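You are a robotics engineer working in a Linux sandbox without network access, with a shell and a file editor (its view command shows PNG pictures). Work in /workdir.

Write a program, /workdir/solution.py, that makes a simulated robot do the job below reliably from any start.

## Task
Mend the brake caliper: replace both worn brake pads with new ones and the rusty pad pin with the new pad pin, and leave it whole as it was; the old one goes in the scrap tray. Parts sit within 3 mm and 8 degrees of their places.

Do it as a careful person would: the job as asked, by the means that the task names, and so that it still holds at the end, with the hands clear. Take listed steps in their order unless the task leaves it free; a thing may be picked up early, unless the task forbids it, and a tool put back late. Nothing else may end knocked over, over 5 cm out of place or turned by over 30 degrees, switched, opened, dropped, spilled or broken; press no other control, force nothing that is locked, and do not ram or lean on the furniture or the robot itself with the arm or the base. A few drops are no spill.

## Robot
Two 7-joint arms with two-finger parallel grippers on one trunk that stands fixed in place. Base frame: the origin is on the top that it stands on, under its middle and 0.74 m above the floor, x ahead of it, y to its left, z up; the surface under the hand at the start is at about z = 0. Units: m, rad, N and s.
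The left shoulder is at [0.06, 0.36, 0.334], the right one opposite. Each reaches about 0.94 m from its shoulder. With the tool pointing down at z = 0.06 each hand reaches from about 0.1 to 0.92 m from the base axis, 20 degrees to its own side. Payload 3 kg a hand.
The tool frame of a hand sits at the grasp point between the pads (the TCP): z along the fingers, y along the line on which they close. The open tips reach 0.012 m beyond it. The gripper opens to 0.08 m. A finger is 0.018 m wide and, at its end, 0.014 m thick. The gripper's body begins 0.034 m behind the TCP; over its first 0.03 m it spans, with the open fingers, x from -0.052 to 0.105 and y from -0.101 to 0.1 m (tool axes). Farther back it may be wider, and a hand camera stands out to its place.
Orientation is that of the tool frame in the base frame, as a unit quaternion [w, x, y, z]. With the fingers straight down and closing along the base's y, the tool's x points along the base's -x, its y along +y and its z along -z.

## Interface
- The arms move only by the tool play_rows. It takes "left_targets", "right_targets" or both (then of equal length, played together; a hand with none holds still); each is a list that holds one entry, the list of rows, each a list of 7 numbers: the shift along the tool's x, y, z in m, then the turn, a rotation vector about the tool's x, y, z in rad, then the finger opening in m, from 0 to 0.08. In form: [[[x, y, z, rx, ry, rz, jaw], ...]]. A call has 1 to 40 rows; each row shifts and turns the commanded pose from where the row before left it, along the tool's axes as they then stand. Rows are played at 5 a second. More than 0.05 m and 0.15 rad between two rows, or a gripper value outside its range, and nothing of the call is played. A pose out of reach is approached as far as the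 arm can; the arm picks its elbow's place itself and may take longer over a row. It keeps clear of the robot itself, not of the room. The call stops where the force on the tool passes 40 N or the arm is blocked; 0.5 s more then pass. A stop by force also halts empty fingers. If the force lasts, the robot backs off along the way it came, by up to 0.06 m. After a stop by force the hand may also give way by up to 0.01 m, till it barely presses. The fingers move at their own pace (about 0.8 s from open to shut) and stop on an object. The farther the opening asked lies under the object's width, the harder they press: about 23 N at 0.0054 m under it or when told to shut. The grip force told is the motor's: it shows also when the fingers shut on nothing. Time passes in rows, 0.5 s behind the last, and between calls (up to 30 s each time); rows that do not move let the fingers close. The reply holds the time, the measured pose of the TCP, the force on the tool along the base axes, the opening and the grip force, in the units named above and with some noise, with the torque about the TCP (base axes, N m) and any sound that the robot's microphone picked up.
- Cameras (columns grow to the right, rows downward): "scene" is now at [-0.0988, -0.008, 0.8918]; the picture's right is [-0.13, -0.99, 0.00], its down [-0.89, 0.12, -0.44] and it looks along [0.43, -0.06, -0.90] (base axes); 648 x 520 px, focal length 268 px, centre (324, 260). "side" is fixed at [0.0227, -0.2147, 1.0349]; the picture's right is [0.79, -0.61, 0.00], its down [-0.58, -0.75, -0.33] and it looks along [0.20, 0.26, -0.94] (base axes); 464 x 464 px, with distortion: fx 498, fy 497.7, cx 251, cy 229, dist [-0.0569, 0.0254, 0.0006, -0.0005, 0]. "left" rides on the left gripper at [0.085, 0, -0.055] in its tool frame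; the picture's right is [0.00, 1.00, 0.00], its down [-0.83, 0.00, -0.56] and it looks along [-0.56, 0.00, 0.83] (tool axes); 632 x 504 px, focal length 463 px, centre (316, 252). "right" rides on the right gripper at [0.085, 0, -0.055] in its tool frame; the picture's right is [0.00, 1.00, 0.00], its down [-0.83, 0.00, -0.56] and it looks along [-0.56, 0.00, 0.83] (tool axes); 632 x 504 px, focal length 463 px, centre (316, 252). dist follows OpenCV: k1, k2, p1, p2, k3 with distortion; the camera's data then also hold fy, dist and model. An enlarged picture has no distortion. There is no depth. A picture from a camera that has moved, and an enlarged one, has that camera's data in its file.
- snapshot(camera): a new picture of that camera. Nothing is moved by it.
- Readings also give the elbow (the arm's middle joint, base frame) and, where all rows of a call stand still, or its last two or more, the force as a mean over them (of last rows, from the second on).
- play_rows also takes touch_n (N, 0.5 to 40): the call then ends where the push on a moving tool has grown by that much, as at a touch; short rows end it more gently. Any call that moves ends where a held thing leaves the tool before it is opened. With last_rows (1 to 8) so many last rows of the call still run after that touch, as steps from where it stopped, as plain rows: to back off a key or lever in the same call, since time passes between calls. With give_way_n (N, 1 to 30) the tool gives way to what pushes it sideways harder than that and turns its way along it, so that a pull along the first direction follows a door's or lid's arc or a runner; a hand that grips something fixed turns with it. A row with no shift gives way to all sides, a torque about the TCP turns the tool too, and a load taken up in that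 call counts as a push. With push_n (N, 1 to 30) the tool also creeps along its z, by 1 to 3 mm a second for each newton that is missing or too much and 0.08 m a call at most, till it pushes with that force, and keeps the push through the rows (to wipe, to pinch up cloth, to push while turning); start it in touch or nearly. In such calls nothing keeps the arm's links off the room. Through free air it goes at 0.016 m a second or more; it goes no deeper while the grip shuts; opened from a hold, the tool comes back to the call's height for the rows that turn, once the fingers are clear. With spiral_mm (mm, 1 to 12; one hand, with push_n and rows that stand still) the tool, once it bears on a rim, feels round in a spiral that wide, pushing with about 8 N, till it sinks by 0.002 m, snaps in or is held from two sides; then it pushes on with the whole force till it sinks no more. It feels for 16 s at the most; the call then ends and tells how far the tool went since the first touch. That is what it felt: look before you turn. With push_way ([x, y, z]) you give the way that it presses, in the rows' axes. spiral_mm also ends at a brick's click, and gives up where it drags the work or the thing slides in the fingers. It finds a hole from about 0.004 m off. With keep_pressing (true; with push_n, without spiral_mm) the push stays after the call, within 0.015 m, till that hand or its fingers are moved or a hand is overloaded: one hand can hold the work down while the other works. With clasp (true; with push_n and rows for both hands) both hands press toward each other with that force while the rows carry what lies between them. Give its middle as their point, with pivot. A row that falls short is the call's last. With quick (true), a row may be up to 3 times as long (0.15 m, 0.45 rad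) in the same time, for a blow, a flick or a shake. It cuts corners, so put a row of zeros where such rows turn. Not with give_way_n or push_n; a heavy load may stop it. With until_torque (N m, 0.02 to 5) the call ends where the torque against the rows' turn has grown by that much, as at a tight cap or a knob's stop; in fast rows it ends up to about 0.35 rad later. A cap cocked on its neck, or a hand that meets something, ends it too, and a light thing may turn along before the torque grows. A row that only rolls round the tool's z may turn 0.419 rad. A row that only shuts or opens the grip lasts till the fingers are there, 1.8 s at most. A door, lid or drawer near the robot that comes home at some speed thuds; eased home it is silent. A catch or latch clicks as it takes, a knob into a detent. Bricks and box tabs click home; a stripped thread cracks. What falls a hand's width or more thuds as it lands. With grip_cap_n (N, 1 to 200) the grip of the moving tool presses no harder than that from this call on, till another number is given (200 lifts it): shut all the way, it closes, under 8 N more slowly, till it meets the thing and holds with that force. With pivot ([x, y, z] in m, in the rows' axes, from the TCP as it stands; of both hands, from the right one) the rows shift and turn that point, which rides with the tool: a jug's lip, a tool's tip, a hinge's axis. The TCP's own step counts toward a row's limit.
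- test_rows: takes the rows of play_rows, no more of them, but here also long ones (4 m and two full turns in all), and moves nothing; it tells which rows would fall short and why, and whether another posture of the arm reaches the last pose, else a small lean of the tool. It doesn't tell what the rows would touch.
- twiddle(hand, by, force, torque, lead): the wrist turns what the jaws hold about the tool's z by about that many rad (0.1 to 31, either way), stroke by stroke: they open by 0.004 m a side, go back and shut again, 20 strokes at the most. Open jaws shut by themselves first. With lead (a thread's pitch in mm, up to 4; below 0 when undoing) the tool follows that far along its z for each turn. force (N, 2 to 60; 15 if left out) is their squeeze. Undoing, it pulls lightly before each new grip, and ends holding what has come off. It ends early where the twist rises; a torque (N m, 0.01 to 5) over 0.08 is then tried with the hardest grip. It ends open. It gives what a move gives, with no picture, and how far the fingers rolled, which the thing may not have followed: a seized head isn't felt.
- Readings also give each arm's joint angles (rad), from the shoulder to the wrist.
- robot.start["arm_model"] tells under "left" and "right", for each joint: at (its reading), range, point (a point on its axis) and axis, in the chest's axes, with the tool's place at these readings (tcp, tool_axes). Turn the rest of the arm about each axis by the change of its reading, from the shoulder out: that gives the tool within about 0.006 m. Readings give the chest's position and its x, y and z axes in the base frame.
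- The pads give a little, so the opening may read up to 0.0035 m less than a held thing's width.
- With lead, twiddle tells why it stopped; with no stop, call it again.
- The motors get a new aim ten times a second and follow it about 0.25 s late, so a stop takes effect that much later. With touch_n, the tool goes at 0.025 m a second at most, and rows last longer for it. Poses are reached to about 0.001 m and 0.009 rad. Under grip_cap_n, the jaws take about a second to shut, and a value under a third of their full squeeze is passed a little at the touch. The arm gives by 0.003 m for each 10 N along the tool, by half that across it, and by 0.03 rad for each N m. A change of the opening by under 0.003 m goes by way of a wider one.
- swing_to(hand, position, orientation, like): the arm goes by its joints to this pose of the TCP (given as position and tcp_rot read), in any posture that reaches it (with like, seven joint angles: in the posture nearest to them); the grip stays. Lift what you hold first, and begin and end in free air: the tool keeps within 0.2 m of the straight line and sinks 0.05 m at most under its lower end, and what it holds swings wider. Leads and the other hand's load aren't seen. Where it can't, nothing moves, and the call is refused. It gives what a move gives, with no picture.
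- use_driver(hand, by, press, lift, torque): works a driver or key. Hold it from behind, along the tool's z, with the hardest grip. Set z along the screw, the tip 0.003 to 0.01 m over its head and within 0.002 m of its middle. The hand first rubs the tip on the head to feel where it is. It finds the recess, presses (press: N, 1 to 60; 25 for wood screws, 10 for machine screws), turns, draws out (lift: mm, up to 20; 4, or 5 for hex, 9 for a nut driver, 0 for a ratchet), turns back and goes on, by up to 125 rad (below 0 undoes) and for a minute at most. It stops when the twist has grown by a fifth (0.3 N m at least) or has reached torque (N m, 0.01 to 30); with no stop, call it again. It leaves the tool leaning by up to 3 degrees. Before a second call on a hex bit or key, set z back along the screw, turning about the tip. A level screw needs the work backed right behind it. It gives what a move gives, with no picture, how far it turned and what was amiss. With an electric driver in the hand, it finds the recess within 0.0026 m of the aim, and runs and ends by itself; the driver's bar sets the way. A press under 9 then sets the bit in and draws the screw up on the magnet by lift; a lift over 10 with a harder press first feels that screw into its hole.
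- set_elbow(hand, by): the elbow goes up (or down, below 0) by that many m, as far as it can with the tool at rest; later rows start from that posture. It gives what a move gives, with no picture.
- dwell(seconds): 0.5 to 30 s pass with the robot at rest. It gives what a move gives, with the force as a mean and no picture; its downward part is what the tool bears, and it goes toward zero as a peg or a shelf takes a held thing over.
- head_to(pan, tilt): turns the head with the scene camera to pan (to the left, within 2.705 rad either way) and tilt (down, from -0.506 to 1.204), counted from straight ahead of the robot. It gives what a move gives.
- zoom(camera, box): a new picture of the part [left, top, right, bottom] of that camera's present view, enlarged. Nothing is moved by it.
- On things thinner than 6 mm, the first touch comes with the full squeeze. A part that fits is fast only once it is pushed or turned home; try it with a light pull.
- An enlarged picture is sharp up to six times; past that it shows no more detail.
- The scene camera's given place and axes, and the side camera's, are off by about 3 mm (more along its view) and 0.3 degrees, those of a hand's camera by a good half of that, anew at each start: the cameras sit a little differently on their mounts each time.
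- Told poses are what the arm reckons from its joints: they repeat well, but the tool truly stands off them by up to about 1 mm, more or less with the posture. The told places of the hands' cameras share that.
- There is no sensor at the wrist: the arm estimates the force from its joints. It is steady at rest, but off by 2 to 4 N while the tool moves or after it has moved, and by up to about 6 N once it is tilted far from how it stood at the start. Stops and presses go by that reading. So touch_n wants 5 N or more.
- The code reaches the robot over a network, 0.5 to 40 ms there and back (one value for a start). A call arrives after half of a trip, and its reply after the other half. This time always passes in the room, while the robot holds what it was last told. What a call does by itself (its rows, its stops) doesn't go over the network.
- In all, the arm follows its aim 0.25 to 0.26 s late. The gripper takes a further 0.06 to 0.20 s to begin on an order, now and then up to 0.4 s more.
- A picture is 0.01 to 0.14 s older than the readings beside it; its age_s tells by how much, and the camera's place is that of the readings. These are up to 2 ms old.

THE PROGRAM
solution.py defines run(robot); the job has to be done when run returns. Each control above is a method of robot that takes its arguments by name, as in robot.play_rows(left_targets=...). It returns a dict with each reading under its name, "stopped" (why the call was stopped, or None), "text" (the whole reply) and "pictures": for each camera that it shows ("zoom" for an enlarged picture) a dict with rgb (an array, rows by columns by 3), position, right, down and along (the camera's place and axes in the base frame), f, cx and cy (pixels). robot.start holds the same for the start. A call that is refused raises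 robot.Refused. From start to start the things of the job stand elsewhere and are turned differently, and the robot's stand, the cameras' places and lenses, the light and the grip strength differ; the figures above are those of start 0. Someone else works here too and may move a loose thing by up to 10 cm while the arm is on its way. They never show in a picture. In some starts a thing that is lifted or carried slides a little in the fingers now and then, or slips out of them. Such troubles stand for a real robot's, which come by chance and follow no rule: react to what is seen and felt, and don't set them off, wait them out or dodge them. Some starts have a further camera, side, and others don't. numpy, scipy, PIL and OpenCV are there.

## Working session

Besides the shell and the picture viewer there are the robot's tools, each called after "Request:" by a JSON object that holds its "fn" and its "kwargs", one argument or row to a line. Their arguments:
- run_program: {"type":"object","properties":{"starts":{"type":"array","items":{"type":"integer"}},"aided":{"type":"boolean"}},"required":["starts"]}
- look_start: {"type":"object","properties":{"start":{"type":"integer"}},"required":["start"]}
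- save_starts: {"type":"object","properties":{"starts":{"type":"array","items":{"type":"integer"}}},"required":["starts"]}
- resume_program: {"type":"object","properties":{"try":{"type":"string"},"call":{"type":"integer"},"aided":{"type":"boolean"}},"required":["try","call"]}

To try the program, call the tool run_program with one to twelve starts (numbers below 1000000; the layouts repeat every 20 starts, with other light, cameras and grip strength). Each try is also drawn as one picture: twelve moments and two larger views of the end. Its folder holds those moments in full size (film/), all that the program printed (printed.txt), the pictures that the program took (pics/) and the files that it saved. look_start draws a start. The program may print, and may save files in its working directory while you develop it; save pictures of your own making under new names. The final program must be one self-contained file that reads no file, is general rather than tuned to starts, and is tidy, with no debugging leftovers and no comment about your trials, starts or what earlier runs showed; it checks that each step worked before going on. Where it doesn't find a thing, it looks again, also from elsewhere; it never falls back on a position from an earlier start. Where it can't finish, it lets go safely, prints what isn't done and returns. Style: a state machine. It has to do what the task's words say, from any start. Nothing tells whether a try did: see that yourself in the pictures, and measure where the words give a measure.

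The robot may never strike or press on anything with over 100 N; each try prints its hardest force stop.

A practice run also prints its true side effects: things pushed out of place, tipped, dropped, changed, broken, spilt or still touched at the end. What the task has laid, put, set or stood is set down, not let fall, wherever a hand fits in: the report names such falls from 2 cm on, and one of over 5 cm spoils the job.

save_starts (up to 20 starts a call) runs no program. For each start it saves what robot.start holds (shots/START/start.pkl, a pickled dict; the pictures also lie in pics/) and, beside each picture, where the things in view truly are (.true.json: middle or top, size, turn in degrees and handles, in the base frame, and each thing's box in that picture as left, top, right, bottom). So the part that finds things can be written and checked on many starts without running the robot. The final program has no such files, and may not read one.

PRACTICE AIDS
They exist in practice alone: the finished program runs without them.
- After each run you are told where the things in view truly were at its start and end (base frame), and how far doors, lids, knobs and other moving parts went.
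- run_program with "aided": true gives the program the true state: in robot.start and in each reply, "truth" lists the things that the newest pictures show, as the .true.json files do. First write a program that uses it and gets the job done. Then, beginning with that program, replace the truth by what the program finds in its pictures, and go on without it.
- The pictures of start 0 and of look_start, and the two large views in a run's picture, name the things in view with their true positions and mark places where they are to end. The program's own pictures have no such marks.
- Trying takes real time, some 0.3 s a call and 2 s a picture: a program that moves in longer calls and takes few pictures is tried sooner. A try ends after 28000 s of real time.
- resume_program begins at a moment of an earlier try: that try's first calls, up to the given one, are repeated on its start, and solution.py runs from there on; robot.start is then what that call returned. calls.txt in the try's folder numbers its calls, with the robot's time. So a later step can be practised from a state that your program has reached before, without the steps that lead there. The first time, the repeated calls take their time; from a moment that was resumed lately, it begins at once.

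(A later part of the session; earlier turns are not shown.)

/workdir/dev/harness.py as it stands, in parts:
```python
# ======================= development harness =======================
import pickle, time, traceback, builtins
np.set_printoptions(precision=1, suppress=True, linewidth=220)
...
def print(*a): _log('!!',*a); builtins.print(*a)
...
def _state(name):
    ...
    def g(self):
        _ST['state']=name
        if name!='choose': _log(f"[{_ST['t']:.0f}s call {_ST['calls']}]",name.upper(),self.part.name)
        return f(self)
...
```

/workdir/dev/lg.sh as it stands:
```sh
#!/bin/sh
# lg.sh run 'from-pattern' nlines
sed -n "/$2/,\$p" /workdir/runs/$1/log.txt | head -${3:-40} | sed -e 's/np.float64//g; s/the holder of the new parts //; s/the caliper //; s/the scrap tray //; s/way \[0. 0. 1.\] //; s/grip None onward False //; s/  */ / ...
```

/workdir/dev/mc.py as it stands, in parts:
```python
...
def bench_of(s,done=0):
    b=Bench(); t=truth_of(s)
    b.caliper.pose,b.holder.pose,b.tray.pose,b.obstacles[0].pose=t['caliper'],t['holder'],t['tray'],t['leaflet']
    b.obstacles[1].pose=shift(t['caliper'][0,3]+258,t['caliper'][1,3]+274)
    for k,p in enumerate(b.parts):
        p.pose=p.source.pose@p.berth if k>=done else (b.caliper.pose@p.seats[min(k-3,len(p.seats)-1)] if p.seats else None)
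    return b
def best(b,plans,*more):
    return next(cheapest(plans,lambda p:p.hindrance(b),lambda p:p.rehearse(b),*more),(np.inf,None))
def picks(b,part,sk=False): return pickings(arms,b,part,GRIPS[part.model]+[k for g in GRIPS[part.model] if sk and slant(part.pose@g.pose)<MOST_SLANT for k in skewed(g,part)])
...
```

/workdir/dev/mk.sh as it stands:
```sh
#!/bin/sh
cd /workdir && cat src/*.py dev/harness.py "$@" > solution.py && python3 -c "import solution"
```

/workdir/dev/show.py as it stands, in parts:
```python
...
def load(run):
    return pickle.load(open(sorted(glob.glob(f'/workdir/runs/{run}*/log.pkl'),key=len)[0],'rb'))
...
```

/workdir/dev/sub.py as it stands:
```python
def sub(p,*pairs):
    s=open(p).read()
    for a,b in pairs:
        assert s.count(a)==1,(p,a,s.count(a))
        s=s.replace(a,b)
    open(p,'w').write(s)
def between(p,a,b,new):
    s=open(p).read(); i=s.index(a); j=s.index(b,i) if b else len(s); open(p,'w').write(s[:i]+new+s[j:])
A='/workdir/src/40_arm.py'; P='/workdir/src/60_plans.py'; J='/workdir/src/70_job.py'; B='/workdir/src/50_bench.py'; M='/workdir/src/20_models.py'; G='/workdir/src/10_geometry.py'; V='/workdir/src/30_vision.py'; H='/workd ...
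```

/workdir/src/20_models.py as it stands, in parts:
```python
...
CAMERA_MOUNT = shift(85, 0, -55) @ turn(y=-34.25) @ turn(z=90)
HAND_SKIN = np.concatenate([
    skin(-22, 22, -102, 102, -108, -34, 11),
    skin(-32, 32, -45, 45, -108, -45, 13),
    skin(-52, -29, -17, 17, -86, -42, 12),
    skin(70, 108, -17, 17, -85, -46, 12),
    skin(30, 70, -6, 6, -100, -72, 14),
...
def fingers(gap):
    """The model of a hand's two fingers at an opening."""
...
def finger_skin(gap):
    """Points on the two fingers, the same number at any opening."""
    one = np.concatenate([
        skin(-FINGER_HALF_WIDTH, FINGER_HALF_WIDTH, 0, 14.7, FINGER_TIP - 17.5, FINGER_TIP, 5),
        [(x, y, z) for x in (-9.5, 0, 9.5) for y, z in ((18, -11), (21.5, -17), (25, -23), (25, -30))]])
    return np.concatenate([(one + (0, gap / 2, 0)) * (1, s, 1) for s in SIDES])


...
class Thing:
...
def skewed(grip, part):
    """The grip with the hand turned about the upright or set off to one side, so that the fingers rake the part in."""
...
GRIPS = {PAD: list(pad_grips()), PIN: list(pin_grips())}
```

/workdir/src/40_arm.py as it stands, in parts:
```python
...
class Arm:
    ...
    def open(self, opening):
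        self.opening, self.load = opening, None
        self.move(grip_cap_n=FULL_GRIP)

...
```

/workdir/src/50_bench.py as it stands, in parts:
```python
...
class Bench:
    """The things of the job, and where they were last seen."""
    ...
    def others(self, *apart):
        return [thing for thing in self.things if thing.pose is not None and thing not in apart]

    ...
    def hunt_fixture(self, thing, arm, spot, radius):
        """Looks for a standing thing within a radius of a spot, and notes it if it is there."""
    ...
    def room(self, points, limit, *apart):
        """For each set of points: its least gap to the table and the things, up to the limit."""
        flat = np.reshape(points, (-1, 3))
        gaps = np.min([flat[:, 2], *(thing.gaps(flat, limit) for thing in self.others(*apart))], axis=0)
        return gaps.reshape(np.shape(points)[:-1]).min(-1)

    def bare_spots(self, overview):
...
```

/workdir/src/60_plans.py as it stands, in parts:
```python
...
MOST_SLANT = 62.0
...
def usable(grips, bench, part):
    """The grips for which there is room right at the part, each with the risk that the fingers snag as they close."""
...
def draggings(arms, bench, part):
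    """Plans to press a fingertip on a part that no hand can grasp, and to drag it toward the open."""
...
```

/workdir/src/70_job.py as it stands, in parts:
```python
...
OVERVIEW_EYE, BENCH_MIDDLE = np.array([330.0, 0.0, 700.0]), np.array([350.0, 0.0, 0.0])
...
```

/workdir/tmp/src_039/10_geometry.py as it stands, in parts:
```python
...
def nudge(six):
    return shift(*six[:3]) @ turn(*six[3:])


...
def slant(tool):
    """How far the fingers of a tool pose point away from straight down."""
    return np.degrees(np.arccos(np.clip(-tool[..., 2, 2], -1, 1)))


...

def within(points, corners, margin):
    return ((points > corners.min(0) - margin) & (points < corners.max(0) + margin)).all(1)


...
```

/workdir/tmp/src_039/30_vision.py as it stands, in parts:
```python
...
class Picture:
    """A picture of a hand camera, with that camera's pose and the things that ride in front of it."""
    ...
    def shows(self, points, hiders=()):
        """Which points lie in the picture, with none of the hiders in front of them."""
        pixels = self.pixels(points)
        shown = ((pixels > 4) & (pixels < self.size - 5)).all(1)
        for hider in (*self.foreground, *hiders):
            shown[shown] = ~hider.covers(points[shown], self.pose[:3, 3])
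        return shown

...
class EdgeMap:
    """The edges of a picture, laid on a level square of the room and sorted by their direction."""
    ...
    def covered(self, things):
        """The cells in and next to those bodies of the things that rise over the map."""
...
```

```bash
cd /workdir; cat src/30_vision.py
```

```text
# --------------------------------------------------------------------------------------- seeing

FEWEST_POINTS = 20      # of an outline in view, to judge it by


class Picture:
    """A picture of a hand camera, with that camera's pose and the things that ride in front of it."""

    def __init__(self, shot, pose, foreground=(), white=1.0):
        self.rgb, self.focal, self.pose, self.foreground, self.white = shot["rgb"], shot["f"], pose, foreground, white
        self.centre = np.array([shot["cx"], shot["cy"]]) - 0.5
        self.size = np.array(self.rgb.shape[1::-1])
        self.tones = cv2.GaussianBlur(16 * np.sqrt(self.rgb.astype(np.float32) + 8), (0, 0), 0.8)

    def pixels(self, points):
        seen = place(inv(self.pose), points)
        return seen[:, :2] / np.maximum(seen[:, 2:], 1.0) * self.focal + self.centre

    def shows(self, points, hiders=()):
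        """Which points lie in the picture, with none of the hiders in front of them."""
        pixels = self.pixels(points)
        shown = ((pixels > 4) & (pixels < self.size - 5)).all(1)
        for hider in (*self.foreground, *hiders):
            shown[shown] = ~hider.covers(points[shown], self.pose[:3, 3])
        return shown

    def scale(self, model, pose):
        """Pixels to the mm, at the distance of a shape in that pose."""
        return self.focal / norm(place(pose, [model.middle])[0] - self.pose[:3, 3])

    def trace(self, model, pose, hiders=()):
        """What shows of a shape's outline: its points, their pixels and directions, and its share of the whole."""
        points, directions = model.outline((inv(pose) @ self.pose)[:3, 3], model.radius / 30)
        shown = self.shows(place(pose, points), hiders)
        pixels, ahead = (self.pixels(place(pose, each[shown])) for each in (points, points + 0.1 * directions))
        return points[shown], pixels, unit(ahead - pixels), shown.sum() / max(len(shown), 1)

    def colours(self, points):
        """The mean colours around points that the picture shows, without the camera's colour cast."""
        return np.array([(self.rgb[row - 2:row + 3, column - 2:column + 3].mean((0, 1)) + 1) / self.white
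                         for column, row in self.pixels(points).round().astype(int)])

    def edges_across(self, pixels, along, reach):
        """The clearest edges within reach across lines: their offsets in pixels and their weights."""
        across = along[:, ::-1] * (1, -1)
        steps = np.arange(-reach - 2, reach + 3)

        def strip(aside):
            grid = pixels[:, None] + across[:, None] * steps[:, None] + along[:, None] * aside
            return cv2.remap(self.tones, grid.astype(np.float32), None, cv2.INTER_LINEAR,
                             borderMode=cv2.BORDER_REPLICATE)

        strips = [strip(aside) for aside in (-3, -1, 1, 3)]
        mean = sum(strips) / 4
        contrast = norm(mean[:, 2:] - mean[:, :-2], axis=2) / 2
        askew = norm(strips[3] + strips[2] - strips[1] - strips[0], axis=2)[:, 2:-2] / 8
        before, here, after = contrast[:, :-2], contrast[:, 1:-1], contrast[:, 2:]
        strength = np.where((here >= before) & (here > after), here - 1.5 * askew, 0)
        offsets = steps[2:-2] + np.clip(0.5 * (before - after) / np.minimum(before - 2 * here + after, -1e-6), -1, 1)
        best = np.argsort(-strength, axis=1)[:, :6]
        strength = np.maximum(np.take_along_axis(strength, best, 1) - 0.7, 0)
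        return np.take_along_axis(offsets, best, 1), strength / (strength + 2)


def edge_evidence(model, pose, picture, doubt, hiders):
    """For points on the model's outline: how they move across it with a nudge of the pose,
    and the offsets (mm) and weights of the picture's edges near them. Also the share that is in view."""
    points, pixels, along, in_view = picture.trace(model, pose, hiders)
    if len(points) < FEWEST_POINTS:
        return None, 0.0
    scale = picture.scale(model, pose)
    moved = np.stack([picture.pixels(place(pose @ nudge(six), points)) - pixels for six in 0.01 * np.eye(6)], 1)
    slopes = (moved * (along[:, None, ::-1] * (1, -1))).sum(-1) / (0.01 * scale)
    reach = np.percentile(norm(slopes * doubt, axis=1), 90) * 1.2 + 1
    offsets, weights = picture.edges_across(pixels, along, max(4, int(reach * scale)))
    return (slopes, offsets / scale, weights, np.full(len(points), max(0.25, 0.8 / scale))), in_view


def best_nudge(evidence, starts, stiffness, drift):
    """Pulls the outline onto the edges from each start; gives the best nudge and how well it fits."""
    slopes, offsets, weights, grain = evidence
    products = (slopes[:, :, None] * slopes[:, None, :]).reshape(-1, 36)
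    nudges = starts
    for blur in (6, 4, 3, 2, 1.5, 1, 1, 1):
        misses = (offsets - (nudges @ slopes.T)[..., None]).astype(np.float32)
        votes = weights / np.square(1 + np.square(misses / (1.5 * blur * grain[:, None]).astype(np.float32)))
        chosen = votes.argmax(-1)[..., None]
        votes, misses = (np.take_along_axis(values, chosen, -1)[..., 0] for values in (votes, misses))
        scores = votes.mean(1)
        pulls = votes * 2000 / len(slopes)
        matrices = (pulls @ products).reshape(-1, 6, 6) + np.diag(stiffness)
        forces = (pulls * misses) @ slopes - (nudges + drift) * stiffness
        nudges = nudges + np.linalg.solve(matrices, forces[..., None])[..., 0]
        nudges = nudges[np.argsort(-scores)[:max(4, 2 * len(nudges) // 3)]]
    return nudges[0], scores.max()


@dataclass
class Sighting:
    pose: np.ndarray
    match: float = 0.0          # how well the outline in view lies on edges
    in_view: float = 0.0        # the share of the outline that is in view
    extent: int = 0             # the number of its points in view

    @property
    def merit(self):
        """Of two sightings in the same picture, the one that explains more edges is the better."""
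        return (self.weight - 0.25) * self.extent

    @property
    def weight(self):
        return self.match * 1.15 * self.in_view / (self.in_view + 0.15)


def best_first(sightings):
    return sorted(sightings, key=lambda sighting: -sighting.merit)


def fit(model, pose, picture, doubt, hiders=()):
    """Lays the model over the picture, near a pose that may be off by the doubt (a nudge)."""
    doubt = np.array(doubt, float)
    chance = np.random.default_rng(0)
    drift = np.zeros(6)
    for share, count in ((1.0, 80), (0.25, 12), (0.05, 1)):
        evidence, in_view = edge_evidence(model, pose, picture, doubt * share, hiders)
        if not evidence:
            return Sighting(pose)
        starts = chance.uniform(-1, 1, (count, 6)) * doubt * share
        starts[0] = 0
        step, match = best_nudge(evidence, starts, 4 / doubt ** 2, drift)
        pose, drift = pose @ nudge(step), drift + step
    return Sighting(pose, match, in_view, len(evidence[0]))


def own_match(model, pose, picture, known):
    """How well a fitted outline lies on edges that no known thing explains, in the worse of its two directions."""
    (_, pixels, along, _), scale = picture.trace(model, pose, known), picture.scale(model, pose)
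    if len(pixels) < FEWEST_POINTS:
        return 0.0
    offsets, weights = picture.edges_across(pixels, along, 4)
    votes = (weights * (np.abs(offsets) < max(1.2, 0.4 * scale))).max(1)
    own = np.ones(len(pixels), bool)
    for thing in known:
        _, theirs, runs, _ = picture.trace(thing.model, thing.pose)
        apart = (pixels[:, None] - theirs) / scale
        near = (norm(apart, axis=2) < 4) & (np.abs((apart * runs[:, ::-1] * (1, -1)).sum(2)) < 1.8)
        own &= ~(near & (np.abs(along @ runs.T) > 0.97)).any(1)
    shares = np.square(along @ np.linalg.eigh(along.T @ along)[1])
    return min(votes[own] @ shares[own] / (shares[own].sum(0) + 0.1 * shares.sum(0) + 1))


class EdgeMap:
    """The edges of a picture, laid on a level square of the room and sorted by their direction."""
    DIRECTIONS = 12

    def __init__(self, picture, middle, radius, cell, known=()):
        self.eye, self.middle, self.radius, self.cell = picture.pose[:3, 3], np.array(middle, float), radius, cell
        self.count = int(2 * radius / cell)
        axis = np.arange(self.count) * cell - radius
        spots = np.stack(np.meshgrid(axis, axis, [0.0]), -1).reshape(-1, 3) + self.middle
        pixels = picture.pixels(spots).reshape(self.count, self.count, 2).astype(np.float32)
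        blur = 0.5 * cell * picture.focal / norm(self.eye - self.middle)
        tones = cv2.remap(cv2.GaussianBlur(picture.tones, (0, 0), blur), pixels, None, cv2.INTER_LINEAR,
                          borderMode=cv2.BORDER_REPLICATE)
        dx, dy = cv2.Sobel(tones, -1, 1, 0), cv2.Sobel(tones, -1, 0, 1)
        edges = cv2.Canny(dx.astype(np.int16), dy.astype(np.int16), 14, 28, L2gradient=True) > 0
        edges &= picture.shows(spots).reshape(edges.shape) & ~self.covered(known)
        angles = 0.5 * np.arctan2((2 * dx * dy).sum(-1), (dx * dx - dy * dy).sum(-1)) + np.pi / 2
        layers = []
        for angle in np.arange(self.DIRECTIONS) * np.pi / self.DIRECTIONS:
            alike = edges & (np.abs(np.sin(angles - angle)) < 0.3)
            layers.append(np.exp(-np.square(np.minimum(
                cv2.distanceTransform((~alike).astype(np.uint8), cv2.DIST_L2, 3), 20) / 2)))
        clutter = cv2.GaussianBlur(np.mean(layers, axis=0), (0, 0), 5)
        self.layers = np.array(layers) - 0.7 * clutter

    def covered(self, things):
        """The cells in and next to those bodies of the things that rise over the map."""
        mask = np.zeros((self.count, self.count), np.uint8)
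        for thing in things:
            for body in thing.model.bodies:
                corners = place(thing.pose, body.rings.reshape(-1, 3)) - self.eye
                if self.middle[2] < self.eye[2] + corners[:, 2].max() < self.eye[2] - 50:
                    spots = corners * (self.middle[2] - self.eye[2]) / corners[:, 2:] + self.eye - self.middle
                    cells = np.round((spots[:, :2] + self.radius) / self.cell).astype(np.int32)
                    cv2.fillConvexPoly(mask, cv2.convexHull(cells), 1)
        return cv2.dilate(mask, np.ones((5, 5))) > 0

    def scores(self, model, pose, offsets):
        """How well the outline lies on edges, with the pose shifted by each pair of offsets in y and x."""
        points, directions = model.outline(place(inv(pose), [self.eye])[0], model.radius / 6)
        points, directions = place(pose, points) - self.eye, directions @ pose[:3, :3].T
        runs = directions[:, :2] - points[:, :2] * directions[:, 2:] / points[:, 2:]
        layer = np.round(np.arctan2(runs[:, 1], runs[:, 0]) * self.DIRECTIONS / np.pi).astype(int) % self.DIRECTIONS
        stretch = (self.middle[2] - self.eye[2]) / points[:, 2, None, None]
        spots = (points[:, :2, None] + offsets) * stretch + (self.eye - self.middle)[:2, None]
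        cells = np.clip(np.round((spots + self.radius) / self.cell).astype(int), 0, self.count - 1)
        rows = (layer[:, None] * self.count + cells[:, 1]) * self.count
        return self.layers.take(rows[:, :, None] + cells[:, 0, None, :]).sum(0) / (len(points) + 8)

    def likely_poses(self, model, attitudes, count):
        """The poses that fit best anywhere on the map, of attitudes that stand at the origin."""
        offsets = np.arange(model.radius / 2 - self.radius, self.radius - model.radius / 2, 2 * self.cell)
        found = []
        for attitude in attitudes:
            pose = shift(*(self.middle - place(attitude, [model.middle])[0])[:2]) @ attitude
            scores = self.scores(model, pose, offsets)
            rows, columns = np.nonzero((scores == cv2.dilate(scores, np.ones((7, 7)))) & (scores > 0.15))
            found += [(scores[r, c], offsets[c], offsets[r], pose) for r, c in zip(rows, columns)]
        found.sort(key=lambda entry: -entry[0])
        return distinct((shift(x, y) @ pose for _, x, y, pose in found), 6 * self.cell, count)
```

```bash
cd /workdir; cat runs/046_start51/pics/021_right.json; echo; cat > /tmp/q.py <<'EOF'
import faulthandler, resource, json; faulthandler.enable()
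exec(open('/workdir/dev/mc.py').read())
from PIL import Image
j=json.load(open('/workdir/runs/046_start51/pics/021_right.json')); j['rgb']=np.array(Image.open('/workdir/runs/046_start51/pics/021_right.png').convert('RGB'))
pose=np.eye(4); pose[:3,:3]=np.array([j['right'],j['down'],j['along']]).T; pose[:3,3]=np.array(j['position'])*1000
rss=lambda: resource.getrusage(resource.RUSAGE_SELF).ru_maxrss//1024
print(cv2.__version__,cv2.getNumThreads(),np.__version__,'rss',rss())
rng=np.random.default_rng(int(sys.argv[1]))
class Fake:
    def picture(s,*a,**k): return Picture(j,s.pose,[Thing('f',fingers(80),s.pose@inv(CAMERA_MOUNT))])
for k in range(40):
    a=Fake(); a.pose=pose@nudge(rng.normal(0,1,6)*(2,2,2,.1,.1,.1)); b=Bench()
    r=b.hunt_fixture(b.caliper,a,BENCH_MIDDLE,330)
    if k%10==0: print(k,r,rss(),flush=True)
EdgeMap(a.picture(),BENCH_MIDDLE,230,0.9); print('part map',rss())
EOF
python3 /tmp/q.py 0 & python3 /tmp/q.py 1; wait
```

```text
{"position": [0.3304, -0.0005, 0.7006], "right": [-0.0018, 1.0, -0.0007], "down": [0.9946, 0.0019, 0.1039], "along": [0.1039, -0.0005, -0.9946], "f": 463.4, "cx": 316.0, "cy": 252.0, "age_s": 0.089}
4.12.0 2 2.3.5 rss 92
0 True 754
4.12.0 2 2.3.5 rss 92
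0 True 757
10 True 765
10 True 765
20 True 768
20 True 771
30 True 771
30 True 772
part map 771
part map 772
```

```bash
cd /workdir/dev && python3 - <<'EOF'
from sub import *
sub(G,("""def within(points, corners, margin):""","""def piecemeal(function, points):
    \"\"\"A function of many points, worked out for a share of them at a time to spare memory.\"\"\"
    return np.concatenate([function(share) for share in np.array_split(points, len(points) // 15000 + 1)])


def within(points, corners, margin):"""))
sub(V,("""        edges &= picture.shows(spots).reshape(edges.shape) & ~self.covered(known)
""","""        edges &= ~self.covered(known)
        edges[edges] = piecemeal(picture.shows, spots[edges.ravel()])
"""))
sub(B,("""        flat = np.reshape(points, (-1, 3))
        gaps = np.min([flat[:, 2], *(thing.gaps(flat, limit) for thing in self.others(*apart))], axis=0)
        return gaps.reshape(np.shape(points)[:-1]).min(-1)
""","""        def gaps(share):
            return np.min([share[:, 2], *(thing.gaps(share, limit) for thing in self.others(*apart))], axis=0)

        points = np.asarray(points)
        return piecemeal(gaps, points.reshape(-1, 3)).reshape(points.shape[:-1]).min(-1)
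"""))
sub(H,("import pickle, time,","import resource, pickle, time,"),
("""call {_ST['calls']}]",name.upper(),self.part.name)""","""call {_ST['calls']}]",name.upper(),self.part.name,f"{resource.getrusage(0).ru_maxrss//1024}MB")"""))
EOF
cd /workdir; dev/mk.sh; sed -i 's/range(40)/range(3)/' /tmp/q.py; time python3 /tmp/q.py 0; cat > /tmp/q2.py <<'EOF'
import resource
exec(open('/workdir/dev/mc.py').read())
rss=lambda: resource.getrusage(resource.RUSAGE_SELF).ru_maxrss//1024
print(len(HAND_SKIN),len(finger_skin(3)),rss())
for kind in ('pin','pad'):
    s,pose,c,_=pickle.load(open(f'/workdir/dev/map_{kind}.pkl','rb'))[0]
    B=b=bench_of(s,5 if kind=='pin' else 4); part=b.parts[5 if kind=='pin' else 4]; part.pose=pose; t=time.time()
    g=[k for g in GRIPS[part.model] if slant(part.pose@g.pose)<MOST_SLANT for k in skewed(g,part)]; print(len(g),time.time()-t)
    u=list(usable(g,b,part)); print(len(u),rss(),time.time()-t); t=time.time()
    ps=list(picks(b,part,True)); print(len(ps),rss(),time.time()-t)
    c,p=best(b,ps); print(c,rss(),time.time()-t); t=time.time()
    print(len(draggings(arms,b,part)),rss(),time.time()-t)
EOF
python3 /tmp/q2.py
```

```text
4.12.0 2 2.3.5 rss 92
0 True 286
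part map 295
1140 188 87
4456 0.1645798683166504
29 141 1.070897102355957
204 148 1.1613450050354004
40.32005268882162 148 2.52988338470459
728 148 2.6483941078186035
1034 0.06755685806274414
4 148 0.3485872745513916
24 148 0.41494011878967285
inf 148 1.2667827606201172
614 148 21.59368348121643
real	0m8.354s
user	0m9.811s
sys	0m1.256s
```

Request:
{"fn": "run_program", "kwargs": {
  "starts": [51,53,54,55,56,57,58,59,60,61,62,63]
}}

```text
start 51: the program ran to its end; ended at 513 s after 396 calls; force stops 0; side effects: none; picture: runs/047_start51/film.png
truly, at the start (base frame, m): new brake pad middle [0.168, -0.064, 0.044], turned -105.0 degrees; new brake pad middle [0.181, -0.016, 0.044], turned -105.0 degrees; new pad pin middle [0.114, -0.026, 0.027], turned 21.0 degrees; worn brake pad middle [0.283, 0.053, 0.168], turned -105.0 degrees; worn brake pad middle [0.287, 0.067, 0.168], turned 75.0 degrees; rusty pad pin middle [0.283, 0.054, 0.181], turned -105.0 degrees; scrap tray top [0.192, 0.198, 0.004], turned -70.0 degrees; brake leaflet middle [0.481, -0.048, 0.133], turned -96.0 degrees
truly, at the end (base frame, m): new brake pad middle [0.283, 0.054, 0.168], turned -105.0 degrees; new brake pad middle [0.286, 0.067, 0.168], turned 75.0 degrees; new pad pin middle [0.283, 0.054, 0.181], turned -14.0 degrees; worn brake pad middle [0.165, 0.16, 0.009], turned 110.0 degrees; worn brake pad middle [0.228, 0.21, 0.009], turned 69.0 degrees; rusty pad pin middle [0.182, 0.23, 0.009], turned -178.0 degrees; scrap tray top [0.192, 0.198, 0.004], turned -70.0 degrees
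DRAW_OUT, the new pin: it slipped out of the fingers
Done: the new pads and the new pin are in the caliper, the old ones in the scrap tray.

start 53: the program ran to its end; ended at 358 s after 280 calls; force stops 0; side effects: none; picture: runs/047_start53/film.png
truly, at the start (base frame, m): new brake pad middle [0.348, -0.205, 0.044], turned -68.0 degrees; new brake pad middle [0.329, -0.159, 0.044], turned -68.0 degrees; new pad pin middle [0.281, -0.206, 0.027], turned 59.0 degrees; worn brake pad middle [0.283, -0.047, 0.168], turned -105.0 degrees; worn brake pad middle [0.287, -0.033, 0.168], turned 75.0 degrees; rusty pad pin middle [0.283, -0.046, 0.181], turned -105.0 degrees; scrap tray top [0.295, 0.118, 0.004], turned -86.0 degrees; brake leaflet middle [0.555, -0.061, 0.133], turned -97.0 degrees; scrap tray middle [0.295, 0.118, 0.015], turned -86.0 degrees
truly, at the end (base frame, m): new brake pad middle [0.284, -0.046, 0.168], turned -105.0 degrees; new brake pad middle [0.286, -0.033, 0.168], turned 75.0 degrees; new pad pin middle [0.283, -0.046, 0.181], turned -44.0 degrees; worn brake pad middle [0.334, 0.093, 0.009], turned 94.0 degrees; worn brake pad middle [0.255, 0.137, 0.012], turned 95.0 degrees; rusty pad pin middle [0.291, 0.153, 0.009], turned -72.0 degrees; scrap tray top [0.295, 0.118, 0.004], turned -86.0 degrees
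Done: the new pads and the new pin are in the caliper, the old ones in the scrap tray.

start 54: the program ran to its end; ended at 421 s after 334 calls; force stops 0; side effects: none; picture: runs/047_start54/film.png
truly, at the start (base frame, m): new brake pad middle [0.173, -0.075, 0.044], turned -113.0 degrees; new brake pad middle [0.193, -0.029, 0.044], turned -113.0 degrees; new pad pin middle [0.124, -0.029, 0.027], turned 18.0 degrees; worn brake pad middle [0.233, 0.103, 0.168], turned -105.0 degrees; worn brake pad middle [0.237, 0.117, 0.168], turned 75.0 degrees; rusty pad pin middle [0.233, 0.104, 0.181], turned -105.0 degrees; scrap tray top [0.31, 0.263, 0.004], turned -94.0 degrees; brake leaflet middle [0.541, 0.064, 0.133], turned -83.0 degrees; scrap tray middle [0.31, 0.263, 0.015], turned -94.0 degrees
truly, at the end (base frame, m): new brake pad middle [0.233, 0.103, 0.168], turned -105.0 degrees; new brake pad middle [0.237, 0.116, 0.168], turned 75.0 degrees; new pad pin middle [0.233, 0.104, 0.181], turned -12.0 degrees; worn brake pad middle [0.344, 0.235, 0.009], turned -6.0 degrees; worn brake pad middle [0.27, 0.265, 0.009], turned -6.0 degrees; rusty pad pin middle [0.314, 0.295, 0.009], turned -152.0 degrees; scrap tray top [0.31, 0.263, 0.004], turned -94.0 degrees
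Done: the new pads and the new pin are in the caliper, the old ones in the scrap tray.

start 55: the program ran to its end; ended at 367 s after 291 calls; force stops 0; side effects: none; picture: runs/047_start55/film.png
truly, at the start (base frame, m): new brake pad middle [0.209, -0.15, 0.044], turned -97.0 degrees; new brake pad middle [0.215, -0.101, 0.044], turned -97.0 degrees; new pad pin middle [0.15, -0.119, 0.027], turned 33.0 degrees; worn brake pad middle [0.233, 0.003, 0.168], turned -105.0 degrees; worn brake pad middle [0.237, 0.017, 0.168], turned 75.0 degrees; rusty pad pin middle [0.233, 0.004, 0.181], turned -105.0 degrees; scrap tray top [0.207, 0.195, 0.004], turned -58.0 degrees; brake leaflet middle [0.516, 0.008, 0.133], turned -91.0 degrees
truly, at the end (base frame, m): new brake pad middle [0.234, 0.004, 0.168], turned -105.0 degrees; new brake pad middle [0.237, 0.017, 0.168], turned 75.0 degrees; new pad pin middle [0.233, 0.004, 0.181], turned 175.0 degrees; worn brake pad middle [0.252, 0.195, 0.009], turned 31.0 degrees; worn brake pad middle [0.17, 0.173, 0.009], turned 17.0 degrees; rusty pad pin middle [0.187, 0.227, 0.009], turned -77.0 degrees; scrap tray top [0.207, 0.195, 0.004], turned -58.0 degrees
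SCRAP, the second worn pad: it has slid in the fingers
Done: the new pads and the new pin are in the caliper, the old ones in the scrap tray.

start 56: the program ran to its end; ended at 439 s after 335 calls; force stops 0; side effects: none; picture: runs/047_start56/film.png
truly, at the start (base frame, m): new brake pad middle [0.379, -0.218, 0.044], turned -89.0 degrees; new brake pad middle [0.378, -0.168, 0.044], turned -89.0 degrees; new pad pin middle [0.316, -0.195, 0.027], turned 36.0 degrees; worn brake pad middle [0.283, -0.047, 0.168], turned -105.0 degrees; worn brake pad middle [0.287, -0.033, 0.168], turned 75.0 degrees; rusty pad pin middle [0.283, -0.046, 0.181], turned -105.0 degrees; scrap tray top [0.237, 0.163, 0.004], turned -64.0 degrees; brake leaflet middle [0.596, -0.07, 0.133], turned -85.0 degrees
truly, at the end (base frame, m): new brake pad middle [0.284, -0.047, 0.168], turned -105.0 degrees; new brake pad middle [0.286, -0.033, 0.168], turned 75.0 degrees; new pad pin middle [0.283, -0.046, 0.181], turned -144.0 degrees; worn brake pad middle [0.195, 0.161, 0.009], turned 28.0 degrees; worn brake pad middle [0.269, 0.199, 0.009], turned -158.0 degrees; rusty pad pin middle [0.254, 0.13, 0.009], turned 127.0 degrees; scrap tray top [0.24, 0.158, 0.004], turned -64.0 degrees
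DRAW_OUT, the rusty pin: it slipped out of the fingers
SCRAP, the second worn pad: it has slid in the fingers
Done: the new pads and the new pin are in the caliper, the old ones in the scrap tray.

start 57: the program ran to its end; ended at 403 s after 320 calls; force stops 0; side effects: none; picture: runs/047_start57/film.png
truly, at the start (base frame, m): new brake pad middle [0.191, -0.144, 0.044], turned -100.0 degrees; new brake pad middle [0.2, -0.095, 0.044], turned -100.0 degrees; new pad pin middle [0.133, -0.11, 0.027], turned 30.0 degrees; worn brake pad middle [0.233, 0.003, 0.168], turned -105.0 degrees; worn brake pad middle [0.237, 0.017, 0.168], turned 75.0 degrees; rusty pad pin middle [0.233, 0.004, 0.181], turned -105.0 degrees; scrap tray top [0.197, 0.201, 0.004], turned -66.0 degrees; brake leaflet middle [0.53, -0.047, 0.133], turned -89.0 degrees
truly, at the end (base frame, m): new brake pad middle [0.233, 0.004, 0.168], turned -105.0 degrees; new brake pad middle [0.237, 0.017, 0.168], turned 75.0 degrees; new pad pin middle [0.233, 0.004, 0.181], turned -31.0 degrees; worn brake pad middle [0.242, 0.193, 0.009], turned 114.0 degrees; worn brake pad middle [0.169, 0.163, 0.009], turned 12.0 degrees; rusty pad pin middle [0.182, 0.235, 0.009], turned -100.0 degrees; scrap tray top [0.197, 0.201, 0.004], turned -66.0 degrees
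DRAW_OUT, the first new pad: it slipped out of the fingers
Done: the new pads and the new pin are in the caliper, the old ones in the scrap tray.

start 58: the program ran to its end; ended at 354 s after 275 calls; force stops 0; side effects: none; picture: runs/047_start58/film.png
truly, at the start (base frame, m): new brake pad middle [0.269, -0.214, 0.044], turned -112.0 degrees; new brake pad middle [0.288, -0.168, 0.044], turned -112.0 degrees; new pad pin middle [0.219, -0.169, 0.027], turned 13.0 degrees; worn brake pad middle [0.233, 0.003, 0.168], turned -105.0 degrees; worn brake pad middle [0.237, 0.017, 0.168], turned 75.0 degrees; rusty pad pin middle [0.233, 0.004, 0.181], turned -105.0 degrees; scrap tray top [0.166, 0.183, 0.004], turned -90.0 degrees; brake leaflet middle [0.497, -0.055, 0.133], turned -87.0 degrees
truly, at the end (base frame, m): new brake pad middle [0.233, 0.004, 0.168], turned -105.0 degrees; new brake pad middle [0.237, 0.016, 0.168], turned 75.0 degrees; new pad pin middle [0.233, 0.004, 0.181], turned -142.0 degrees; worn brake pad middle [0.203, 0.157, 0.009], turned 90.0 degrees; worn brake pad middle [0.128, 0.156, 0.009], turned 93.0 degrees; rusty pad pin middle [0.166, 0.217, 0.009], turned -1.0 degrees; scrap tray top [0.166, 0.183, 0.004], turned -90.0 degrees
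Done: the new pads and the new pin are in the caliper, the old ones in the scrap tray.

start 59: the program ran to its end; ended at 345 s after 274 calls; force stops 0; side effects: none; picture: runs/047_start59/film.png
truly, at the start (base frame, m): new brake pad middle [0.377, -0.101, 0.044], turned -86.0 degrees; new brake pad middle [0.374, -0.051, 0.044], turned -86.0 degrees; new pad pin middle [0.313, -0.081, 0.027], turned 43.0 degrees; worn brake pad middle [0.283, 0.053, 0.168], turned -105.0 degrees; worn brake pad middle [0.287, 0.067, 0.168], turned 75.0 degrees; rusty pad pin middle [0.283, 0.054, 0.181], turned -105.0 degrees; scrap tray top [0.308, 0.222, 0.004], turned -112.0 degrees; scrap tray middle [0.308, 0.222, 0.015], turned -112.0 degrees; brake leaflet middle [0.607, 0.023, 0.133], turned -94.0 degrees
truly, at the end (base frame, m): new brake pad middle [0.284, 0.053, 0.168], turned -105.0 degrees; new brake pad middle [0.286, 0.067, 0.168], turned 75.0 degrees; new pad pin middle [0.283, 0.054, 0.181], turned -46.0 degrees; worn brake pad middle [0.353, 0.231, 0.009], turned 68.0 degrees; worn brake pad middle [0.263, 0.215, 0.009], turned 68.0 degrees; rusty pad pin middle [0.32, 0.257, 0.009], turned 86.0 degrees; scrap tray top [0.309, 0.224, 0.004], turned -112.0 degrees
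Done: the new pads and the new pin are in the caliper, the old ones in the scrap tray.

start 60: the program ran to its end; ended at 525 s after 382 calls; force stops 0; side effects: none; picture: runs/047_start60/film.png
truly, at the start (base frame, m): new brake pad middle [0.229, -0.221, 0.044], turned -68.0 degrees; new brake pad middle [0.211, -0.175, 0.044], turned -68.0 degrees; new pad pin middle [0.162, -0.223, 0.027], turned 57.0 degrees; worn brake pad middle [0.233, -0.047, 0.168], turned -105.0 degrees; worn brake pad middle [0.237, -0.033, 0.168], turned 75.0 degrees; rusty pad pin middle [0.233, -0.046, 0.181], turned -105.0 degrees; scrap tray top [0.188, 0.125, 0.004], turned -80.0 degrees; brake leaflet middle [0.452, -0.155, 0.133], turned -97.0 degrees
truly, at the end (base frame, m): new brake pad middle [0.233, -0.046, 0.168], turned -105.0 degrees; new brake pad middle [0.237, -0.034, 0.168], turned 75.0 degrees; new pad pin middle [0.233, -0.046, 0.181], turned -17.0 degrees; worn brake pad middle [0.147, 0.142, 0.009], turned -167.0 degrees; worn brake pad middle [0.155, 0.093, 0.011], turned -81.0 degrees; rusty pad pin middle [0.226, 0.131, 0.009], turned 8.0 degrees; scrap tray top [0.188, 0.125, 0.004], turned -80.0 degrees
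SET_ASIDE, the new pin: no hand has room for it
SET_ASIDE, the new pin: no hand has room for it
SET_ASIDE, the new pin: no hand has room for it
Done: the new pads and the new pin are in the caliper, the old ones in the scrap tray.

start 61: the program ran to its end; ended at 610 s after 482 calls; force stops 0; side effects: none; picture: runs/047_start61/film.png
truly, at the start (base frame, m): new brake pad middle [0.185, -0.202, 0.044], turned -71.0 degrees; new brake pad middle [0.169, -0.154, 0.044], turned -71.0 degrees; new pad pin middle [0.118, -0.199, 0.027], turned 54.0 degrees; worn brake pad middle [0.283, -0.097, 0.168], turned -105.0 degrees; worn brake pad middle [0.287, -0.083, 0.168], turned 75.0 degrees; rusty pad pin middle [0.283, -0.096, 0.181], turned -105.0 degrees; scrap tray top [0.319, 0.064, 0.004], turned -88.0 degrees; brake leaflet middle [0.566, -0.204, 0.133], turned -102.0 degrees
truly, at the end (base frame, m): new brake pad middle [0.287, -0.083, 0.168], turned 75.0 degrees; new brake pad middle [0.283, -0.097, 0.168], turned -105.0 degrees; new pad pin middle [0.283, -0.096, 0.181], turned 165.0 degrees; worn brake pad middle [0.283, 0.037, 0.009], turned 92.0 degrees; worn brake pad middle [0.359, 0.036, 0.009], turned 99.0 degrees; rusty pad pin middle [0.317, 0.097, 0.009], turned -56.0 degrees; scrap tray top [0.319, 0.064, 0.004], turned -88.0 degrees
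SCRAP, the second worn pad: it has slid in the fingers
DRAW_OUT, the new pin: it slipped out of the fingers
DRAW_OUT, the new pin: it slipped out of the fingers
Done: the new pads and the new pin are in the caliper, the old ones in the scrap tray.

start 62: the program ran to its end; ended at 364 s after 287 calls; force stops 0; side effects: none; picture: runs/047_start62/film.png
truly, at the start (base frame, m): new brake pad middle [0.261, -0.184, 0.044], turned -110.0 degrees; new brake pad middle [0.278, -0.137, 0.044], turned -110.0 degrees; new pad pin middle [0.21, -0.14, 0.027], turned 15.0 degrees; worn brake pad middle [0.283, 0.003, 0.168], turned -105.0 degrees; worn brake pad middle [0.287, 0.017, 0.168], turned 75.0 degrees; rusty pad pin middle [0.283, 0.004, 0.181], turned -105.0 degrees; scrap tray top [0.242, 0.179, 0.004], turned -96.0 degrees; brake leaflet middle [0.49, -0.024, 0.133], turned -85.0 degrees
truly, at the end (base frame, m): new brake pad middle [0.284, 0.004, 0.168], turned -105.0 degrees; new brake pad middle [0.287, 0.016, 0.168], turned 75.0 degrees; new pad pin middle [0.283, 0.004, 0.181], turned 163.0 degrees; worn brake pad middle [0.201, 0.161, 0.009], turned 174.0 degrees; worn brake pad middle [0.285, 0.2, 0.009], turned 84.0 degrees; rusty pad pin middle [0.242, 0.217, 0.009], turned -100.0 degrees; scrap tray top [0.242, 0.18, 0.004], turned -96.0 degrees
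SCRAP, the rusty pin: something is in the way where it was to lie
Done: the new pads and the new pin are in the caliper, the old ones in the scrap tray.

start 63: the program ran to its end; ended at 413 s after 293 calls; force stops 0; side effects: none; picture: runs/047_start63/film.png
truly, at the start (base frame, m): new brake pad middle [0.19, -0.114, 0.044], turned -105.0 degrees; new brake pad middle [0.203, -0.066, 0.044], turned -105.0 degrees; new pad pin middle [0.136, -0.075, 0.027], turned 25.0 degrees; worn brake pad middle [0.233, 0.053, 0.168], turned -105.0 degrees; worn brake pad middle [0.237, 0.067, 0.168], turned 75.0 degrees; rusty pad pin middle [0.233, 0.054, 0.181], turned -105.0 degrees; scrap tray top [0.225, 0.222, 0.004], turned -102.0 degrees; brake leaflet middle [0.483, -0.004, 0.133], turned -87.0 degrees
truly, at the end (base frame, m): new brake pad middle [0.234, 0.054, 0.168], turned -105.0 degrees; new brake pad middle [0.237, 0.067, 0.168], turned 75.0 degrees; new pad pin middle [0.233, 0.054, 0.181], turned -29.0 degrees; worn brake pad middle [0.256, 0.186, 0.009], turned 82.0 degrees; worn brake pad middle [0.223, 0.222, 0.009], turned 14.0 degrees; rusty pad pin middle [0.233, 0.257, 0.009], turned 68.0 degrees; scrap tray top [0.226, 0.224, 0.004], turned -102.0 degrees
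SCRAP, the first worn pad: it has slid in the fingers
Done: the new pads and the new pin are in the caliper, the old ones in the scrap tray.
```

```bash
cd /workdir; for d in runs/039_start40 $(ls -d runs/*_start0 | tail -2); do echo $d; dev/lg.sh ${d#runs/} 'APPROACH the new pin' 200 170 | grep -E "plan |SET_ASIDE" | head -4; done; dev/lg.sh 047_start60 'call 265. SET_ASIDE' 60 170 | grep -vE "hunt_fix|^ x" | head -24; echo; grep -c SET_ASIDE runs/04[67]_*/log.txt runs/039_*/log.txt | grep -v ":0"; grep -c SEARCH runs/04[67]_*/log.txt | grep -v ":0" | tr '\n' ' '
```

```text
runs/039_start40
 plan left cost 35.0+0.0 at [164.8 -223. 34.2] head 23 slant 16 roll -52 strain 1.7 route 0.3 step 0 grip (63.4, 4, False) onward False tests 7 cpu 4.6
 plan left cost 2.8+0.0 at [170.2 -189.3 314.3] head -62 slant 27 roll -103 strain 0.0 route 0.4 step 0 tests 1
 plan left cost 3.3+0.0 at [226.6 147.6 312.7] head 178 slant 29 roll 78 strain 0.0 route 0.3 step 0 tests 1 cpu 0.8
 plan left cost 2.1+0.0 at [208.9 -223.1 391.4] head 180 slant 30 roll 112 strain 0.3 route 0.3 step 0 tests 1
runs/019_start0
 plan right cost 18.5+5.0 at [166.2 -223.7 34.2] head -155 slant 30 roll -45 way [0.3 0.1 1. ] grip (63.4, 4, False) onward False tests 22 cpu 25.8
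 plan right cost 1.4+0.0 at [289. -9.6 319.6] head -150 slant 19 roll -67 tests 1
[383s call 278] SET_ASIDE the new pin
 plan right cost 4.4+1.8 at [359.8 149.9 12.1] head 180 slant 0 roll -105 tests 1 cpu 0.2
runs/035_start0
 plan left cost 35.0+0.2 at [164.5 -224.6 34.8] head 23 slant 16 roll -51 strain 1.9 route 0.3 step 0 grip (63.4, 4, False) onward False tests 7 cpu 4.6
[325s call 242] SET_ASIDE the new pin
 plan left cost 5.3+0.3 at [329.7 149.9 12.2] head -0 slant 0 roll -97 strain 0.0 route 0.3 step 0 tests 1 cpu 2.6
 plan left cost 2.5+0.0 at [168.8 -189.1 313.5] head -62 slant 27 roll -102 strain 0.0 route 0.3 step 0 tests 1
[388s call 265] SET_ASIDE the new pin 265MB
 plan left cost 4.4+1.7 at [360.2 150. 11.8] head 0 slant 0 roll -100 strain 1.4 route 0.4 step 0 tests 1 cpu 4.7
 see_load [0.2 -15.5 -7.7 -1.5 -1.5 -90.6] PIN True w 0.76 m 0.77 v 0.92 pic [59] d [-0.1 0.9 -2.2 0. 2.8 0.4] at [361.1 134.6 38.9]
 l 404.8 {'touch_n': 12.0} p [360.8 149.6 15.5] F [1.6 0.2 1.2] gap 61.8 43.7 []
 l 406.1 {'touch_n': 12.0} p [360.9 149.7 13.8] F [0.6 1.5 6. ] gap 61.8 43.7 []
 l 407.4 G p [360.8 149.7 13.8] F [1.7 0.3 1. ] gap 75.9 0.1 []
[411s call 275] SEARCH the new pin 265MB
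 plan left cost 2.5+0.0 at [170.5 -188.5 311.4] head -62 slant 27 roll -102 strain 0.0 route 0.3 step 0 tests 1
 plan left cost 3.3+0.0 at [228. 146.3 309.8] head 178 slant 29 roll 78 strain 0.3 route 0.5 step 0 tests 1 cpu 1.1
 plan left cost 2.1+0.5 at [406.8 148.8 388.4] head 180 slant 30 roll 71 strain 0.1 route 0.5 step 0 tests 1 cpu 0.4
 hunt_part the new pin True
 plan left cost 1.7+1.2 at [359.7 223.9 340.3] head 90 slant 10 roll -14 strain 0.0 route 0.5 step 0 tests 1 cpu 0.2
 find_part the new pin true [] PIN True w 0.56 m 0.56 v 1.00 pic [88] d [0.1 0.7 -1.4 -1.7 0.6 0.4] at [361. 133.8 3.9] cpu 7.2
[446s call 320] APPROACH the new pin 265MB
 plan left cost 0.3+0.7 at [361. 123.8 13.8] head 90 slant 4 roll -20 strain 0.5 route 0.3 step 0 grip (12.0, 0, True) onward True tests 1 cpu 2.2
 confirm the new pin PIN True w 0.74 m 0.74 v 1.00 pic [89] d [0.2 0.4 -0.9 1.1 -0.8 0.1] at [361.4 134.1 4.6]
[454s call 325] GRASP the new pin 265MB
 l 457.7 {'touch_n': 12.0} p [361.6 123.8 16.7] F [0.9 -0.1 1.2] gap 24.0 0.1 []
 l 459.0 {'touch_n': 12.0} p [361.6 124.1 13.1] F [-0.3 -0.2 2.4] gap 23.8 0.1 []
 l 459.9 G p [361.7 124.1 13. ] F [0.3 -0.5 2.3] gap 10.5 44.2 []
[460s call 329] DRAW_OUT the new pin 265MB
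 l 462.8 {'touch_n': 30.0} p [361.6 124.1 52.9] F [0.5 0.8 -0.8] gap 10.5 44.6 []
 see_load [11.1 0. -6.3 0. -0. -180. ] PIN True w 0.71 m 0.73 v 0.85 pic [90] d [0.1 0.3 0.1 0. -0. 0. ] at [362.6 136.1 292.1]
[467s call 334] FIT_PIN the new pin 265MB

runs/047_start51/log.txt:1
runs/047_start54/log.txt:1
runs/047_start60/log.txt:7
runs/047_start61/log.txt:1
runs/039_start31/log.txt:4
runs/039_start34/log.txt:1
runs/039_start36/log.txt:1
runs/039_start37/log.txt:1
runs/039_start38/log.txt:3
runs/039_start40/log.txt:1
runs/046_start43/log.txt:2 runs/046_start47/log.txt:2 runs/046_start50/log.txt:1 runs/047_start51/log.txt:2 runs/047_start54/log.txt:1 runs/047_start56/log.txt:1 runs/047_start57/log.txt:1 runs/047_start60/log.txt:1 runs/047_start61/log.txt:4 
```

```bash
cd /workdir; dev/lg.sh 047_start61 'APPROACH the new pin' 120 190 | grep -vE "hunt_fix|^ x|hunt_part" | grep -vE "plan .* at \[[^]]* [3-5][0-9][0-9]\.[0-9 ]?\]" | sed 's/ [0-9]*MB//; s/strain.*grip/grip/' | head -32
```

```text
[283s call 225] APPROACH the new pin
 plan left cost 4.2+2.4 at [126.5 -223.5 35.7] head 109 slant 15 roll 66 grip (12.0, 2, True) onward True tests 1 cpu 1.8
 confirm HOLDER True w 0.60 m 0.67 v 0.53 pic [56] d [0. 0.2 0.3 0.1 -0. -0.1] at [154.1 -185.4 0.6]
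 confirm the new pin PIN True w 0.73 m 0.73 v 0.96 pic [57] d [0.5 -0. -0.8 -0. -0.3 0.2] at [123.6 -214.2 26.3]
[292s call 231] GRASP the new pin
 l 295.9 {'touch_n': 12.0} p [126.8 -223.5 39.4] F [-1.4 0. 3.1] gap 24.3 0.1 []
 l 297.2 {'touch_n': 12.0} p [127.3 -223.8 35.3] F [-1. -1.3 2.5] gap 24.3 0.1 []
 l 298.1 G p [127.2 -223.9 35.2] F [-1.6 -0.8 2.6] gap 10.6 42.0 []
[298s call 235] DRAW_OUT the new pin
 l 301.0 {'touch_n': 30.0} p [127.3 -223.3 74.5] F [-0.6 -1.1 0.2] gap 10.6 42.1 []
 l 302.8 {} p [126. -222.8 175.3] F [-1.3 0. 2.6] gap 0.0 30.7 ['stopped in row 7 (left hand): the held thing left the tool; the commanded pose is now the measured one']
!! DRAW_OUT, the new pin: it slipped out of the fingers
[303s call 238] SEARCH the new pin
 find_part the new pin true [] PIN True w 0.68 m 0.69 v 0.89 pic [70] d [-0.7 -3.6 4.9 -1.4 -2.4 0.2] at [119.3 -213.6 21.1] cpu 2.4
[333s call 268] APPROACH the new pin
 plan left cost 35.0+0.0 at [116.2 -198.2 28.5] head -162 slant 15 roll 124 grip (63.4, 4, False) onward False tests 2 cpu 2.7
 confirm HOLDER True w 0.58 m 0.60 v 0.80 pic [71] d [0.6 -1.8 0.4 0.1 0. -0.1] at [153.8 -185.5 0.7]
 confirm the new pin PIN False w 0.27 m 0.28 v 0.91 pic [72] d [1.4 1.6 0.2 0. -1.1 -2.5] at [119.5 -215.5 23. ]
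[348s call 275] SEARCH the new pin
 find_part the new pin true [] PIN True w 0.75 m 0.75 v 0.94 pic [89] d [-0.4 -4.3 -0.8 -1.7 1.8 0.1] at [120.5 -213.7 24.9] cpu 3.1
[377s call 309] APPROACH the new pin
 plan left cost 35.9+0.0 at [124.5 -222.6 32. ] head 72 slant 14 roll 7 grip ((22.178405856238328), 5.0, False) onward False tests 10 cpu 10.0
 confirm HOLDER True w 0.53 m 0.62 v 0.44 pic [90] d [0.3 -1.3 0.3 0. -0. 0.1] at [154.2 -185.4 0.5]
 confirm the new pin PIN True w 0.73 m 0.73 v 0.98 pic [91] d [0.8 3.3 0.8 0.1 -1.4 0.4] at [122.8 -214.2 26. ]
[408s call 328] GRASP the new pin
 l 412.3 {'touch_n': 12.0} p [127.4 -223.5 36.9] F [-1.5 -0.6 2.6] gap 33.8 0.0 []
 l 413.6 {'touch_n': 12.0} p [127.8 -223.6 32.8] F [-1.1 -1. 2.8] gap 33.8 0.1 []
 l 414.8 G p [127.4 -223.6 33. ] F [-2.6 -0.3 3.4] gap 16.3 42.6 []
[415s call 332] DRAW_OUT the new pin
 l 417.6 {'touch_n': 30.0} p [127.3 -223.6 72.1] F [-0.6 -1. 0.2] gap 10.6 42.2 []
 see_load [9.2 7.3 -4.6 15.5 5.2 -142.5] PIN False w 0.22 m 0.22 v 0.85 pic [92] d [0.3 0.3 -2.9 0.1 -17.6 -1. ] at [122. -214.2 289.4] cpu 0.2
[421s call 337] SET_ASIDE the new pin
```

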